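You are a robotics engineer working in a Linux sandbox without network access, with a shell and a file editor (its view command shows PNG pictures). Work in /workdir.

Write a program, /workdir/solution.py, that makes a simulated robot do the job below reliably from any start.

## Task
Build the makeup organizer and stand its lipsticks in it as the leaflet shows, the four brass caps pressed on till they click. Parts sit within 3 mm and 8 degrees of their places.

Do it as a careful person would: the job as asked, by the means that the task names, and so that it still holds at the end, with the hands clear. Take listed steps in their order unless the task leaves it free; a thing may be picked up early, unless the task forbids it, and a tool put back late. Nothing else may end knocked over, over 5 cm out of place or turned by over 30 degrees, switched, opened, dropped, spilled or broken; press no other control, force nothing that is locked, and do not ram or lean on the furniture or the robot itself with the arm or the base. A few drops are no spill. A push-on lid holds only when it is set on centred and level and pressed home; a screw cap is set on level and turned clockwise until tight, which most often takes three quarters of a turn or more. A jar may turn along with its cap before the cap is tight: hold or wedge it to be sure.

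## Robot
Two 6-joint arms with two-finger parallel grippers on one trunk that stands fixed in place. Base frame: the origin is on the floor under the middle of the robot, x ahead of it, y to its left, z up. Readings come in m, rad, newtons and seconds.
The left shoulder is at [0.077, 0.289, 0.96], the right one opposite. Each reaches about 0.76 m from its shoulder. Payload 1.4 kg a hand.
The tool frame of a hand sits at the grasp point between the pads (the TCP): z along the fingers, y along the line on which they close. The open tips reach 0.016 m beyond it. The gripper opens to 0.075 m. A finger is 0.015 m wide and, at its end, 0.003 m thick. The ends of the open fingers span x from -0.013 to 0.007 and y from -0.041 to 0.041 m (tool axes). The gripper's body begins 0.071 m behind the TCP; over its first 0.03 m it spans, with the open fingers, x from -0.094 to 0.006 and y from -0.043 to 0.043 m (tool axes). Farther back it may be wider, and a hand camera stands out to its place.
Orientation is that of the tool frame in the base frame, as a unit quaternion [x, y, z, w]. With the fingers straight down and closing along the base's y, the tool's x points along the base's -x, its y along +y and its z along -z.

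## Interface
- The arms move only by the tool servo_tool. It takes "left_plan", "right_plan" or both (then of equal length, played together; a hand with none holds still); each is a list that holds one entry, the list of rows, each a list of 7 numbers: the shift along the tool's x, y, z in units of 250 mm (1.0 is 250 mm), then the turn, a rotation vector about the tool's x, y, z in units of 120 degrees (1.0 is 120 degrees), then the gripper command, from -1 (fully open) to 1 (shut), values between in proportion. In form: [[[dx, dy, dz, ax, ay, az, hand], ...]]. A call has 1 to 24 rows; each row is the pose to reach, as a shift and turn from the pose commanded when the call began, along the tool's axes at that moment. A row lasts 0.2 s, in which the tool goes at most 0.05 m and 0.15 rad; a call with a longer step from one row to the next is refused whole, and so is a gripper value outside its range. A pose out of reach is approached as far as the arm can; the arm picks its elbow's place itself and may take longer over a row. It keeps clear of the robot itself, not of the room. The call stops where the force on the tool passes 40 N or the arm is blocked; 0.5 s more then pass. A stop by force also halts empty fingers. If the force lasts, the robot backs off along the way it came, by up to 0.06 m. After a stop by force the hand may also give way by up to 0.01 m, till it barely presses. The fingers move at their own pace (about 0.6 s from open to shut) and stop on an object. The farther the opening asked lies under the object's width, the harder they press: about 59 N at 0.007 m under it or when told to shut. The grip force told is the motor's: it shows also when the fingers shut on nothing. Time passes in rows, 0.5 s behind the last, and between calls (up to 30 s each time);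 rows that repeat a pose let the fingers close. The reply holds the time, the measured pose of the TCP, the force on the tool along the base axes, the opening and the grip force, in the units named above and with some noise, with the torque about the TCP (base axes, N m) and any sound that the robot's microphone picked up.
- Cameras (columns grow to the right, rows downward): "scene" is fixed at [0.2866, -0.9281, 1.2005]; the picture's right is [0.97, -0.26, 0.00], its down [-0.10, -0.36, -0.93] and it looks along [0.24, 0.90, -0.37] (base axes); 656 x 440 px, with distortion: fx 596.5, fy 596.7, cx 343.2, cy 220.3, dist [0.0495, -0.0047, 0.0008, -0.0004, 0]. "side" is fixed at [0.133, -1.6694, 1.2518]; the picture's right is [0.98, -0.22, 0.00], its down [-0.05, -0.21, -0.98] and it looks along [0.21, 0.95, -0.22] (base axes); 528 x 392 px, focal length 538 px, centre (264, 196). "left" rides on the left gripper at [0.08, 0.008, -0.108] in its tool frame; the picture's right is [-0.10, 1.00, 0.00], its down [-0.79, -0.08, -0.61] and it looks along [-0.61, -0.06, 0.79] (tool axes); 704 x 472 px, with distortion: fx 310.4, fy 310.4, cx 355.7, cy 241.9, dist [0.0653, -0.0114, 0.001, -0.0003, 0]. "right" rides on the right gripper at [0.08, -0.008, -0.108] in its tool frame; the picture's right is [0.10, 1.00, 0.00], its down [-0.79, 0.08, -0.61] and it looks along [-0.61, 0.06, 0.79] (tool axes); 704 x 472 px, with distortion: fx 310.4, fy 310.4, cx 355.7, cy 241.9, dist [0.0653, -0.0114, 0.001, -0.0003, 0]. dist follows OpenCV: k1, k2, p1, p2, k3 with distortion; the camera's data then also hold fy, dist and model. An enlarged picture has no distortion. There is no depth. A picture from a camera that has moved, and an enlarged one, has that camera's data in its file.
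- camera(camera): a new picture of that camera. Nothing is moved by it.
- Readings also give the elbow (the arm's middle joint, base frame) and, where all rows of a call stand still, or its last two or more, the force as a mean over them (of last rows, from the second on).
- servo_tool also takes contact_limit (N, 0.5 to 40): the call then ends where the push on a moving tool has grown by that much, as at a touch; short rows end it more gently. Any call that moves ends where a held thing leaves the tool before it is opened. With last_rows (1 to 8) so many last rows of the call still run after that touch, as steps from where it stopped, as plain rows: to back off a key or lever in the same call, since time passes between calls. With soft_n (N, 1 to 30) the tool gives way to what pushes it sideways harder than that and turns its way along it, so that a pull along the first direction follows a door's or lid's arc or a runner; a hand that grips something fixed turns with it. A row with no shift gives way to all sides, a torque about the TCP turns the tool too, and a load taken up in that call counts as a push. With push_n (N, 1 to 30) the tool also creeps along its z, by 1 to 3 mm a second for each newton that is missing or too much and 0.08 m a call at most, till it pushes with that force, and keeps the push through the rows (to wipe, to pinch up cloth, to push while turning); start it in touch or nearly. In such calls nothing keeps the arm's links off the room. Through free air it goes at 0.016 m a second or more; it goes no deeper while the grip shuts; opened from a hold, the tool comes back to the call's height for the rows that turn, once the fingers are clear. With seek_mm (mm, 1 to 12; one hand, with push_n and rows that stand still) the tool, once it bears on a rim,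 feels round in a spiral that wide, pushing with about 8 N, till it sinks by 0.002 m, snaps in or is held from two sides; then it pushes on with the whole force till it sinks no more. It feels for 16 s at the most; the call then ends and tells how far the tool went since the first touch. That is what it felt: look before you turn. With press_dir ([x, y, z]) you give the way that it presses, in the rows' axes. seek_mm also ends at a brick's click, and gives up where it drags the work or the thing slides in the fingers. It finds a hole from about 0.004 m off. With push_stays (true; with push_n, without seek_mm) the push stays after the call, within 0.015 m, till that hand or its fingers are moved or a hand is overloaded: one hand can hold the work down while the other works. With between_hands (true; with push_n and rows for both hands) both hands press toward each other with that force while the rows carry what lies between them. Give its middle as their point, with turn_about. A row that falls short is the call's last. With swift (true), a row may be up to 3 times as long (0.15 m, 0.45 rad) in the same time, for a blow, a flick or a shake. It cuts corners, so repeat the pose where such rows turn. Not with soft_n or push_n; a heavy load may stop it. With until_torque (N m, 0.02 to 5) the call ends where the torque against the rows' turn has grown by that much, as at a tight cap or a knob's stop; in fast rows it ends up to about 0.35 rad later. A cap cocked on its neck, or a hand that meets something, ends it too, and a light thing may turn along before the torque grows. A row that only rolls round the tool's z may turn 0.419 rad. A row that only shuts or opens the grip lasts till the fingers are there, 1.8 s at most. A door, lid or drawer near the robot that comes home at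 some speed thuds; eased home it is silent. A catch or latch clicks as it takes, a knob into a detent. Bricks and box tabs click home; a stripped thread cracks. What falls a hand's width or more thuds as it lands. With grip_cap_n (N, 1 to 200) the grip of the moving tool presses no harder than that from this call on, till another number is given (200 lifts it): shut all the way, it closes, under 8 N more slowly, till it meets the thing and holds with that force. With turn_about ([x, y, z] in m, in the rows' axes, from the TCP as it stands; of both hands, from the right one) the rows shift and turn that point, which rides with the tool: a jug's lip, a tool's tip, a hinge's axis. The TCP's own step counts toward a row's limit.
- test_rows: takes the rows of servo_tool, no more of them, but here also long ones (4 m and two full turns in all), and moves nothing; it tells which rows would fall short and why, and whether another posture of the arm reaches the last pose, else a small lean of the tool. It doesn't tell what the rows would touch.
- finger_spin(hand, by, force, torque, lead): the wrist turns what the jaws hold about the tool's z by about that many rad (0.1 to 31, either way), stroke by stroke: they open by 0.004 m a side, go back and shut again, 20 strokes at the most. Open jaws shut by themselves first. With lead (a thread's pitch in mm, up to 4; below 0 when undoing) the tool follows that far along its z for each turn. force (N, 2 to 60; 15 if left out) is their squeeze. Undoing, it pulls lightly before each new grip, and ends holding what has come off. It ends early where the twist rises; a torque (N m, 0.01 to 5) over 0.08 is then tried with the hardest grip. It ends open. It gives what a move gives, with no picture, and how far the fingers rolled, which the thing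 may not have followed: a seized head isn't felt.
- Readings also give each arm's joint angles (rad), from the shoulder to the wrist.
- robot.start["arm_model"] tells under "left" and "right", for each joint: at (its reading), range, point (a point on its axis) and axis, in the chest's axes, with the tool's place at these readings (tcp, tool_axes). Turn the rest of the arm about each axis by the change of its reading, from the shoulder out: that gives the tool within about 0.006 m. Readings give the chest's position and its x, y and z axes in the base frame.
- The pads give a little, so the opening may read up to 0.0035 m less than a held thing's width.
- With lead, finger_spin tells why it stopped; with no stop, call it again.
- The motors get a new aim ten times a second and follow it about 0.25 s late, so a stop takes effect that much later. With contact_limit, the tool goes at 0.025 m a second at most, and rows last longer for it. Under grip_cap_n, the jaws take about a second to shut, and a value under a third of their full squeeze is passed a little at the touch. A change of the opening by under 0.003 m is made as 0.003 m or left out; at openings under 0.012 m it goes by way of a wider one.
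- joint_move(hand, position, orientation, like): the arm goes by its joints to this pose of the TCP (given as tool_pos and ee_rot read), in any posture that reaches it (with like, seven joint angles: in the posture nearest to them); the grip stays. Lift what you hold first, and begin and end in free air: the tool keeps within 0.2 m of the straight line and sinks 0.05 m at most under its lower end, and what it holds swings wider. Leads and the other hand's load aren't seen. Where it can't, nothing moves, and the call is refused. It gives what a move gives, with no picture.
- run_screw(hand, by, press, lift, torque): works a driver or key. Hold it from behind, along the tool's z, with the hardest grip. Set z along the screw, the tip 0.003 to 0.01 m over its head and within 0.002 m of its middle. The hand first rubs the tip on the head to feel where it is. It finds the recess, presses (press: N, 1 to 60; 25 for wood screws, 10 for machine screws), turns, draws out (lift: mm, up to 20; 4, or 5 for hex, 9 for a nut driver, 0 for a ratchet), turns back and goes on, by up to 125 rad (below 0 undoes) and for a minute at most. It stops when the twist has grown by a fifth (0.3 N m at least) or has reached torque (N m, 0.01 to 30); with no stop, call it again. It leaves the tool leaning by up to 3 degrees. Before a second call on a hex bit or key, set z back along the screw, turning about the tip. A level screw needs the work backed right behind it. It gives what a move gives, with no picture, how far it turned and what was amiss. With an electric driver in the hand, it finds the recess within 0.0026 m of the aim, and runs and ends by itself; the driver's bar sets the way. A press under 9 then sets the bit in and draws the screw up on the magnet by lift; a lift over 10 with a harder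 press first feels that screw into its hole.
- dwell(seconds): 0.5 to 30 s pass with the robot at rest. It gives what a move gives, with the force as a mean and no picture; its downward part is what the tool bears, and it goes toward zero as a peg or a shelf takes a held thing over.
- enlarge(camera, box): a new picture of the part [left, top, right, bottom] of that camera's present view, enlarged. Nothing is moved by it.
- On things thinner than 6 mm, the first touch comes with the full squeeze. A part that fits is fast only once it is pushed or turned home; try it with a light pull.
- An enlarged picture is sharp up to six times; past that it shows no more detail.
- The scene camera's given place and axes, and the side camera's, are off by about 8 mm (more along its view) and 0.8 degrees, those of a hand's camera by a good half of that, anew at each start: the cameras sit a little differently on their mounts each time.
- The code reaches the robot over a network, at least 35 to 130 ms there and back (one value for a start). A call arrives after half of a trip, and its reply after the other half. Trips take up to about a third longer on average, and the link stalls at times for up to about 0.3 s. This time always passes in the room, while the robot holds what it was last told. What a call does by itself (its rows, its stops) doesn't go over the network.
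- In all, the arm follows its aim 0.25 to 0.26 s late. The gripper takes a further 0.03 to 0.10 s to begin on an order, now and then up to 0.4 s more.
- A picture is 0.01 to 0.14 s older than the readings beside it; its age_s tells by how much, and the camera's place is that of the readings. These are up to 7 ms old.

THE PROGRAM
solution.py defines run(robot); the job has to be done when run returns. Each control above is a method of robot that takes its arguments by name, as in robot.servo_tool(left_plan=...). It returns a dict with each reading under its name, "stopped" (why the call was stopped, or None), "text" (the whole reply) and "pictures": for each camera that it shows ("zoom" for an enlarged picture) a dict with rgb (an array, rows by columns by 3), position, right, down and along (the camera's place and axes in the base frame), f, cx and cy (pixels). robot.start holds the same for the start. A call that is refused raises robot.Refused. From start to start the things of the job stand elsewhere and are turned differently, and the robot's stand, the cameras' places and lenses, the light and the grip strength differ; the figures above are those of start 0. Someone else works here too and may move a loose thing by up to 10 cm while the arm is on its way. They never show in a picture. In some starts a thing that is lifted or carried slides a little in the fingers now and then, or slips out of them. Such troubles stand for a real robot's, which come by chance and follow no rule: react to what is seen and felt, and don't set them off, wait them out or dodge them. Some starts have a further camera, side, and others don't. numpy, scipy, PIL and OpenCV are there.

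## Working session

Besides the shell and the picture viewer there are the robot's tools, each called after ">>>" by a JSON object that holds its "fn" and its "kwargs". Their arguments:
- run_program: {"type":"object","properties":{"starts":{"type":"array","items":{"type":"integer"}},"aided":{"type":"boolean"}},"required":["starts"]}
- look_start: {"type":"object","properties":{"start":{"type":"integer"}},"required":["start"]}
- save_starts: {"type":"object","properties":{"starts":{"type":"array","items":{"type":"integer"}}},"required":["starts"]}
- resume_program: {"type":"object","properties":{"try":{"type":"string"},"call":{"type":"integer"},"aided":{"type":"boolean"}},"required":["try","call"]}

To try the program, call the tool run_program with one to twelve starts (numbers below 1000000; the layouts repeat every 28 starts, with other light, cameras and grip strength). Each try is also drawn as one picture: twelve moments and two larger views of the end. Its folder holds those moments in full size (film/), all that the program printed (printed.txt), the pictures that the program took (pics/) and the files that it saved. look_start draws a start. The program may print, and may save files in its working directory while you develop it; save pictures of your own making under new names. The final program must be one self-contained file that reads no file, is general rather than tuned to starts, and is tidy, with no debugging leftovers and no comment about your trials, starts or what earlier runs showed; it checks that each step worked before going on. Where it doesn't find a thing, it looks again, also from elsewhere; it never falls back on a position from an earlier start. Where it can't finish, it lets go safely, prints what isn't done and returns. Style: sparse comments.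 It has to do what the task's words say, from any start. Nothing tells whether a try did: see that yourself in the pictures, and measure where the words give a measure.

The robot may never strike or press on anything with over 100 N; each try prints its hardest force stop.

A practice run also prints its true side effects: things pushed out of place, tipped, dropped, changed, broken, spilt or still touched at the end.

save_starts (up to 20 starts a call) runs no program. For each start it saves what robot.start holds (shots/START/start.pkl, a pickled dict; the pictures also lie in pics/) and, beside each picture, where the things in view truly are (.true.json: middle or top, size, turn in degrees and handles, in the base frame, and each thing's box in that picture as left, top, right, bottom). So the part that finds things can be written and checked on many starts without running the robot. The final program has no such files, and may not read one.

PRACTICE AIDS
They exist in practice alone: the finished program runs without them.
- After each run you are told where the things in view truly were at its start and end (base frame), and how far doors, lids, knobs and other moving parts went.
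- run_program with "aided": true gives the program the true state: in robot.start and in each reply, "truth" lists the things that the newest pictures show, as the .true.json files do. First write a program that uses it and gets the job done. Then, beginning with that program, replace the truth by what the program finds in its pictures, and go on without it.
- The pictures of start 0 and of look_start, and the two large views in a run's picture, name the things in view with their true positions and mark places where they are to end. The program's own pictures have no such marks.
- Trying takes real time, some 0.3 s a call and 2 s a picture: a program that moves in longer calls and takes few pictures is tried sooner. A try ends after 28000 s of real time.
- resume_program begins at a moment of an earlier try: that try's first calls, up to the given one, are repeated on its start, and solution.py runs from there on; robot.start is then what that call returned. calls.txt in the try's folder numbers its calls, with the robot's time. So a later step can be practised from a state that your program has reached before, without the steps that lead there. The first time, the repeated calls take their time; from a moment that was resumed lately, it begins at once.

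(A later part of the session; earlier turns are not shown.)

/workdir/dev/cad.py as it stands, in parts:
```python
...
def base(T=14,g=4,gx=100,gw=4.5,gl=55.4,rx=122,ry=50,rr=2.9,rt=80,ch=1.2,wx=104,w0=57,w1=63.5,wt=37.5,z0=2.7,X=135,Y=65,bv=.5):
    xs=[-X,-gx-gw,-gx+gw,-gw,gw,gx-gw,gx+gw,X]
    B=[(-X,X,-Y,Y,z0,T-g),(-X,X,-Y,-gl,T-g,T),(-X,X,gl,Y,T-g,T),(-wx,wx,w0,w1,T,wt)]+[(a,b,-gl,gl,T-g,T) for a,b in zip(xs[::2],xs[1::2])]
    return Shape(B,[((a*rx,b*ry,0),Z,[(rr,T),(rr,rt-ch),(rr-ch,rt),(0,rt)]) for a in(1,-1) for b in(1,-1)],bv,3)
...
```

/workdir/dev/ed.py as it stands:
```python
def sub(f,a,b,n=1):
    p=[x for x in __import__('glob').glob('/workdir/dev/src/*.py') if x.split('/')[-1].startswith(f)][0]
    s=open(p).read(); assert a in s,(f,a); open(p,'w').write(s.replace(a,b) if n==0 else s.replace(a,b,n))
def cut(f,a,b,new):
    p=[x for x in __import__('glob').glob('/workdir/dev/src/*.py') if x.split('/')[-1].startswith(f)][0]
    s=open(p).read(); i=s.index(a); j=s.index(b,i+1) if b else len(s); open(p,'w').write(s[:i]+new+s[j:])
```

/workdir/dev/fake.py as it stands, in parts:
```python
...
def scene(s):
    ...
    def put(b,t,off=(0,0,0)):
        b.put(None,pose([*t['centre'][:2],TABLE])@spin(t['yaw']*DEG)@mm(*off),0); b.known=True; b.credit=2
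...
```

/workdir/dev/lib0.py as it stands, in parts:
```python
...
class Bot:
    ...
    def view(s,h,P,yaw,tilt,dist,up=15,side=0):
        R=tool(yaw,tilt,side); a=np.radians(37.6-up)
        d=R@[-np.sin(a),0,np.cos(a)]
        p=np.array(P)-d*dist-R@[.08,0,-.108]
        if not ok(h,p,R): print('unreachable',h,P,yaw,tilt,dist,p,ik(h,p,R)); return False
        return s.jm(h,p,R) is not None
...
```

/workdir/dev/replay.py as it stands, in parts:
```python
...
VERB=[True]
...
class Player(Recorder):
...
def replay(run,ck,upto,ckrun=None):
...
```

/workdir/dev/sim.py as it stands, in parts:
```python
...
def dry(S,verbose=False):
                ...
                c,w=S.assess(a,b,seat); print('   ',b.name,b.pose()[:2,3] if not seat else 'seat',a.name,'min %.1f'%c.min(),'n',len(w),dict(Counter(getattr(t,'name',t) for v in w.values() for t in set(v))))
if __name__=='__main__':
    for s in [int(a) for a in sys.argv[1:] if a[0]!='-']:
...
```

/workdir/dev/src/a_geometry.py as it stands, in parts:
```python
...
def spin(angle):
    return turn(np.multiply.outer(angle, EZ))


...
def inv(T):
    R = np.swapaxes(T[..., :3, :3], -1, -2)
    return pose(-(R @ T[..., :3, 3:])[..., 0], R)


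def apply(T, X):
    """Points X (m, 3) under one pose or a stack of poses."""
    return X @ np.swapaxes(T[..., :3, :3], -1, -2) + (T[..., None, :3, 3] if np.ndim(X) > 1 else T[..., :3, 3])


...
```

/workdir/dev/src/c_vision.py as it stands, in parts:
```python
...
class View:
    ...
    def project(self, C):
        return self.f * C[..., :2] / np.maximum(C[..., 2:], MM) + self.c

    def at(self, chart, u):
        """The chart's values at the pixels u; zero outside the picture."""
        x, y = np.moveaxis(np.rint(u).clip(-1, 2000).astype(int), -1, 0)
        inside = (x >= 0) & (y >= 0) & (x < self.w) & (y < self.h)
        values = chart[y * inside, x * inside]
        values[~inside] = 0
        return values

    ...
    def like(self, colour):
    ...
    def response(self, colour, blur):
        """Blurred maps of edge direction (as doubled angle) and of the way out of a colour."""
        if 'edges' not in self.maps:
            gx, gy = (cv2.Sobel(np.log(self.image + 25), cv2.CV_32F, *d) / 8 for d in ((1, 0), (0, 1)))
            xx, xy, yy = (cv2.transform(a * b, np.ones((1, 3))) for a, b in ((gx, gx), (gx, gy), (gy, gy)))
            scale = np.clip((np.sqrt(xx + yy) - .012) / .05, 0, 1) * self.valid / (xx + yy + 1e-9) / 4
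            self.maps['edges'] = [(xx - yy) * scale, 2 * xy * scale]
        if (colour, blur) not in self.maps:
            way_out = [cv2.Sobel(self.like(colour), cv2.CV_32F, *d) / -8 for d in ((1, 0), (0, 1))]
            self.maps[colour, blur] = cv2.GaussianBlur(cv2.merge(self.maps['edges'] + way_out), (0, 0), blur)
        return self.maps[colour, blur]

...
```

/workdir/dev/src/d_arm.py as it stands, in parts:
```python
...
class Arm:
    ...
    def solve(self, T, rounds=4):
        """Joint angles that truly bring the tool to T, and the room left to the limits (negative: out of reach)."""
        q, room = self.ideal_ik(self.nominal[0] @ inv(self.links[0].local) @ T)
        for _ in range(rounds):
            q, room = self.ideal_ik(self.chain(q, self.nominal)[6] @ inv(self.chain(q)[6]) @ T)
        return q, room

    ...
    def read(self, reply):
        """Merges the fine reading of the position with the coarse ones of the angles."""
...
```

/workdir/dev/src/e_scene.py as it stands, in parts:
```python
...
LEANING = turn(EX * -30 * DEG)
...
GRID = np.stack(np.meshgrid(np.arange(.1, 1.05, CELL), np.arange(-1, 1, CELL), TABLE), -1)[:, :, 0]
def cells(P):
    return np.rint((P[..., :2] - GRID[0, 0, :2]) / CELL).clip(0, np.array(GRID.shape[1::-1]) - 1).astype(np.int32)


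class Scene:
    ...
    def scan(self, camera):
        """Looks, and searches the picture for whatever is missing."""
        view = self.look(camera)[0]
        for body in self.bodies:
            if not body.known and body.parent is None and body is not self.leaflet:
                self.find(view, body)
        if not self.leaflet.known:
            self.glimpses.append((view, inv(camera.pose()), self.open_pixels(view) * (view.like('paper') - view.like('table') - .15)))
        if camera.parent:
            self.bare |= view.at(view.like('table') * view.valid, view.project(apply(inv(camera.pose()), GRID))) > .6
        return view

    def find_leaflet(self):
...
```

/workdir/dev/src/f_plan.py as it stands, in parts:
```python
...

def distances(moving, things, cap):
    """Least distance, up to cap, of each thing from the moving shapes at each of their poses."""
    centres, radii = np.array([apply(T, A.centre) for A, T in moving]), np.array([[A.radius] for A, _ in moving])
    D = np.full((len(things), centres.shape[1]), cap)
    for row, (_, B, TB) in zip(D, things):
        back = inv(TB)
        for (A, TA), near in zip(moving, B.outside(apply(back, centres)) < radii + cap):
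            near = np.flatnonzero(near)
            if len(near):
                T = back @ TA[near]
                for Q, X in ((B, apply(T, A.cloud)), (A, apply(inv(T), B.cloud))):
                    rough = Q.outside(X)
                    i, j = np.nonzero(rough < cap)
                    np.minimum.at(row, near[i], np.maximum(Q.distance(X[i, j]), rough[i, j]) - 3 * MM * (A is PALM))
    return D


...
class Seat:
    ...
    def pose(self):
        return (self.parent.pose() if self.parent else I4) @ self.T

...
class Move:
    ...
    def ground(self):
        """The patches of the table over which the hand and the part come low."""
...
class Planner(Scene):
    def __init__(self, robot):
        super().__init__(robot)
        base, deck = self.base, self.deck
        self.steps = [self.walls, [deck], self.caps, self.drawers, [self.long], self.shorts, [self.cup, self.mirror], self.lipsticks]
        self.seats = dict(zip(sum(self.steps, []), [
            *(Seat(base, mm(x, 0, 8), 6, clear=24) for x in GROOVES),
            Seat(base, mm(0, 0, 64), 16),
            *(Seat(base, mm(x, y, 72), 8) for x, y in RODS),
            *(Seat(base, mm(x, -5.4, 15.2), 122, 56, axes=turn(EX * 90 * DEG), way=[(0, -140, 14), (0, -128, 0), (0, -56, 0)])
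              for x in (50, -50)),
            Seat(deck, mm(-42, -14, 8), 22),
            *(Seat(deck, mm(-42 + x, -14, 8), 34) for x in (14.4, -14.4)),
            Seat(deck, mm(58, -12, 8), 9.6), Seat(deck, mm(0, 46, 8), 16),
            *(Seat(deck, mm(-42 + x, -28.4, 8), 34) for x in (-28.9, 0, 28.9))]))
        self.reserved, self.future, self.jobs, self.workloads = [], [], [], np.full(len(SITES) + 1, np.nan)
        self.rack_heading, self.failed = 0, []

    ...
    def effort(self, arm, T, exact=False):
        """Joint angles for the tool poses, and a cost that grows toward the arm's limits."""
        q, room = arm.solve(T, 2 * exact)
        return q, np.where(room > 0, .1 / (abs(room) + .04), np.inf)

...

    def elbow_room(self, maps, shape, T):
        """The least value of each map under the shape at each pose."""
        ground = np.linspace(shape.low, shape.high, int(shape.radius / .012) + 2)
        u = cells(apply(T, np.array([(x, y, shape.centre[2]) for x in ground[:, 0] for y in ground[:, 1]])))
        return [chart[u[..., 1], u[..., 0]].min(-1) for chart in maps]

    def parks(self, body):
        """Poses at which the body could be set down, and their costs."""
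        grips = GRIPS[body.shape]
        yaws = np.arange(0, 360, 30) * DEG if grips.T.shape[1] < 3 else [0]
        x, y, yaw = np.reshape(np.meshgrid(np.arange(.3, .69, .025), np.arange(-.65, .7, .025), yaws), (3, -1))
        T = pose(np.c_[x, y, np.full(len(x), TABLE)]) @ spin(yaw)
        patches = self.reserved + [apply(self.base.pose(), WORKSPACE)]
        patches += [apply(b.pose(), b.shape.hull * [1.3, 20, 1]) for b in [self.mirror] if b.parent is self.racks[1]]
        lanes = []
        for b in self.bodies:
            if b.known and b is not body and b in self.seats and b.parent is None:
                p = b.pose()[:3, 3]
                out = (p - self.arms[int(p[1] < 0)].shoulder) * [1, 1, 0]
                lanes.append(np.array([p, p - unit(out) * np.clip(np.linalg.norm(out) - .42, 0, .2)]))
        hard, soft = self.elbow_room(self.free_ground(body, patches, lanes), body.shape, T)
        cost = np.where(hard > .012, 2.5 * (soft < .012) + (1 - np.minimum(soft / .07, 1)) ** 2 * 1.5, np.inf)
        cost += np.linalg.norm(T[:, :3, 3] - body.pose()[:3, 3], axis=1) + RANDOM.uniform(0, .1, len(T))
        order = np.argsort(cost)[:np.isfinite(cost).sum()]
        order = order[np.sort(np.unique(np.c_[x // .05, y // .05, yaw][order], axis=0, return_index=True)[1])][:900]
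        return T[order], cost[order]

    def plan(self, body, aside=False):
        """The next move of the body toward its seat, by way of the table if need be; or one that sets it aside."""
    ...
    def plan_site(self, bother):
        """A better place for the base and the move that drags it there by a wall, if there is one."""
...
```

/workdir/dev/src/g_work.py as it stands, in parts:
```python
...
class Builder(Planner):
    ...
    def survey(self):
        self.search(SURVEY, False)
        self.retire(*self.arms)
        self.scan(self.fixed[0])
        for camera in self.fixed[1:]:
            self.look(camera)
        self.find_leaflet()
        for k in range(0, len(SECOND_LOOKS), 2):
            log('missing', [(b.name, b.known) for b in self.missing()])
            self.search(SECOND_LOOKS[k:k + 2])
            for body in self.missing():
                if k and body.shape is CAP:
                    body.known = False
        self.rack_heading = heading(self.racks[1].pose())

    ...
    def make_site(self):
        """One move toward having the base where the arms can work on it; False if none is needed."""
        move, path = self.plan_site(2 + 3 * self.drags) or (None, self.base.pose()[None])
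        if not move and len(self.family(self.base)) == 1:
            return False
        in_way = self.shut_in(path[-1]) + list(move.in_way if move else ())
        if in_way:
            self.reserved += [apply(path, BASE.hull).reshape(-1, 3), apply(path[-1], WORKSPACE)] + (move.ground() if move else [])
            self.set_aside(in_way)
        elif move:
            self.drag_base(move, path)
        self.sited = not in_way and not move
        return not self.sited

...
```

```bash
cd /workdir; cat > /tmp/p.py <<'E'
from ed import *
sub('e','''            self.bare |= view.at(view.like('table') * view.valid, view.project(apply(inv(camera.pose()), GRID))) > .6
''','''            self.bare |= view.at(view.like('table') * view.valid, view.project(apply(inv(camera.pose()), GRID))) > .6
        view.maps = {}
''')
E
PYTHONPATH=dev python /tmp/p.py
cat > /tmp/m.py <<'E'
exec(open('/workdir/dev/replay.py').read())
import resource, tracemalloc, functools
VERB[0]=False
tracemalloc.start()
def wrap_(owner,name):
    f=getattr(owner,name) if owner else globals()[name]
    @functools.wraps(f)
    def g(*a,**k):
        c0,p0=tracemalloc.get_traced_memory(); 
        r=f(*a,**k); c,p=tracemalloc.get_traced_memory()
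        if p>p0+5e6: print(name,'base',c0>>20,'peak',p>>20)
        return r
    setattr(owner,name,g) if owner else globals().__setitem__(name,g)
for o,n in [(None,'distances'),(Planner,'effort'),(Planner,'elbow_room'),(Planner,'workload'),(Planner,'assess'),(Planner,'plan'),(Planner,'plan_site'),(Scene,'guesses'),(Scene,'find'),(Scene,'digest'),(Scene,'find_leaflet'),(Fit,'search')]: wrap_(o,n)
R=Player('009_start4',0,0); S=Builder(R); R.S=S
try: S.survey()
except Exception as e: print(repr(e))
print(resource.getrusage(0).ru_maxrss//1024); tracemalloc.reset_peak()
S.plan_site(2); print(resource.getrusage(0).ru_maxrss//1024); tracemalloc.reset_peak()
S.plan(S.deck); print(resource.getrusage(0).ru_maxrss//1024); tracemalloc.reset_peak()
S.plan(S.cup); print(resource.getrusage(0).ru_maxrss//1024); tracemalloc.reset_peak()
S.plan(S.long); print(resource.getrusage(0).ru_maxrss//1024)
E
python /tmp/m.py
```

```text
search base 27 peak 61
digest base 27 peak 61
guesses base 45 peak 71
search base 48 peak 79
find base 44 peak 80
guesses base 71 peak 102
find base 70 peak 102
guesses base 82 peak 112
find base 81 peak 112
guesses base 92 peak 122
find base 91 peak 122
guesses base 92 peak 136
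find base 91 peak 136
search base 67 peak 160
digest base 48 peak 160
search base 152 peak 171
find base 150 peak 171
search base 163 peak 182
find base 161 peak 182
IndexError('list index out of range')
291
elbow_room base 75 peak 365
plan_site base 71 peak 365
517
elbow_room base 73 peak 182
plan base 71 peak 182
517
effort base 72 peak 77
assess base 71 peak 77
distances base 72 peak 90
assess base 71 peak 90
effort base 79 peak 110Traceback (most recent call last):
  File "/tmp/m.py", line 21, in <module>
    S.plan(S.cup); print(resource.getrusage(0).ru_maxrss//1024); tracemalloc.reset_peak()
    ~~~~~~^^^^^^^
  File "/tmp/m.py", line 10, in g
    r=f(*a,**k); c,p=tracemalloc.get_traced_memory()
  File "all", line 1461, in plan
Trouble: no way to move the cup
```

```bash
cd /workdir; cat > /tmp/p.py <<'E'
from ed import *
sub('c','''cv2.merge(self.maps['edges'] + way_out), (0, 0), blur)''','''cv2.merge(self.maps['edges'] + way_out), (0, 0), blur).astype(np.float16)''')
cut('f','''        u = cells(apply(T, np.array([(x, y, shape.centre[2])''','''    def parks''','''        least = np.full((len(maps), *T.shape[:-2]), np.inf)
        for x in ground[:, 0]:
            u = cells(apply(T, np.array([(x, y, shape.centre[2]) for y in ground[:, 1]])))
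            least = np.minimum(least, [chart[u[..., 1], u[..., 0]].min(-1) for chart in maps])
        return least

''')
sub('f','''        q, room = arm.solve(T, 2 * exact)
        return q,''','''        pieces = np.array_split(T.reshape(-1, 4, 4), T.size // 200000 + 1)
        q, room = (np.concatenate(x) for x in zip(*(arm.solve(piece, 2 * exact) for piece in pieces)))
        q, room = q.reshape(*T.shape[:-2], 6), room.reshape(T.shape[:-2])
        return q,''')
E
PYTHONPATH=dev python /tmp/p.py
cat > /tmp/m.py <<'E'
exec(open('/workdir/dev/sim.py').read().split("if __name__")[0])
import resource
s=14
S=scene(s); S.leaflet.put(None,pose([max(.76,S.base.pose()[0,3]+.17),S.base.pose()[1,3],.745])@spin(-np.pi/2)@LEANING,0); S.leaflet.known=True
print(dry(S), resource.getrusage(0).ru_maxrss//1024)
E
cat > /tmp/m2.py <<'E'
exec(open('/workdir/dev/replay.py').read())
import resource
VERB[0]=False
R=Player('009_start4',0,0); S=Builder(R); R.S=S
try: S.survey()
except Exception as e: print(repr(e))
print(resource.getrusage(0).ru_maxrss//1024, [b.name for b in S.bodies if not b.known])
E
OMP_NUM_THREADS=1 python /tmp/m.py & OMP_NUM_THREADS=1 python /tmp/m2.py; wait
```

```text
IndexError('list index out of range')
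236 ['leaflet']
ok                                 moves 19 parks 1 drags 1 base 0.44 -0.02 -79 rack 5 mm -15 deg worst 3.1 long divi  54s 201
```

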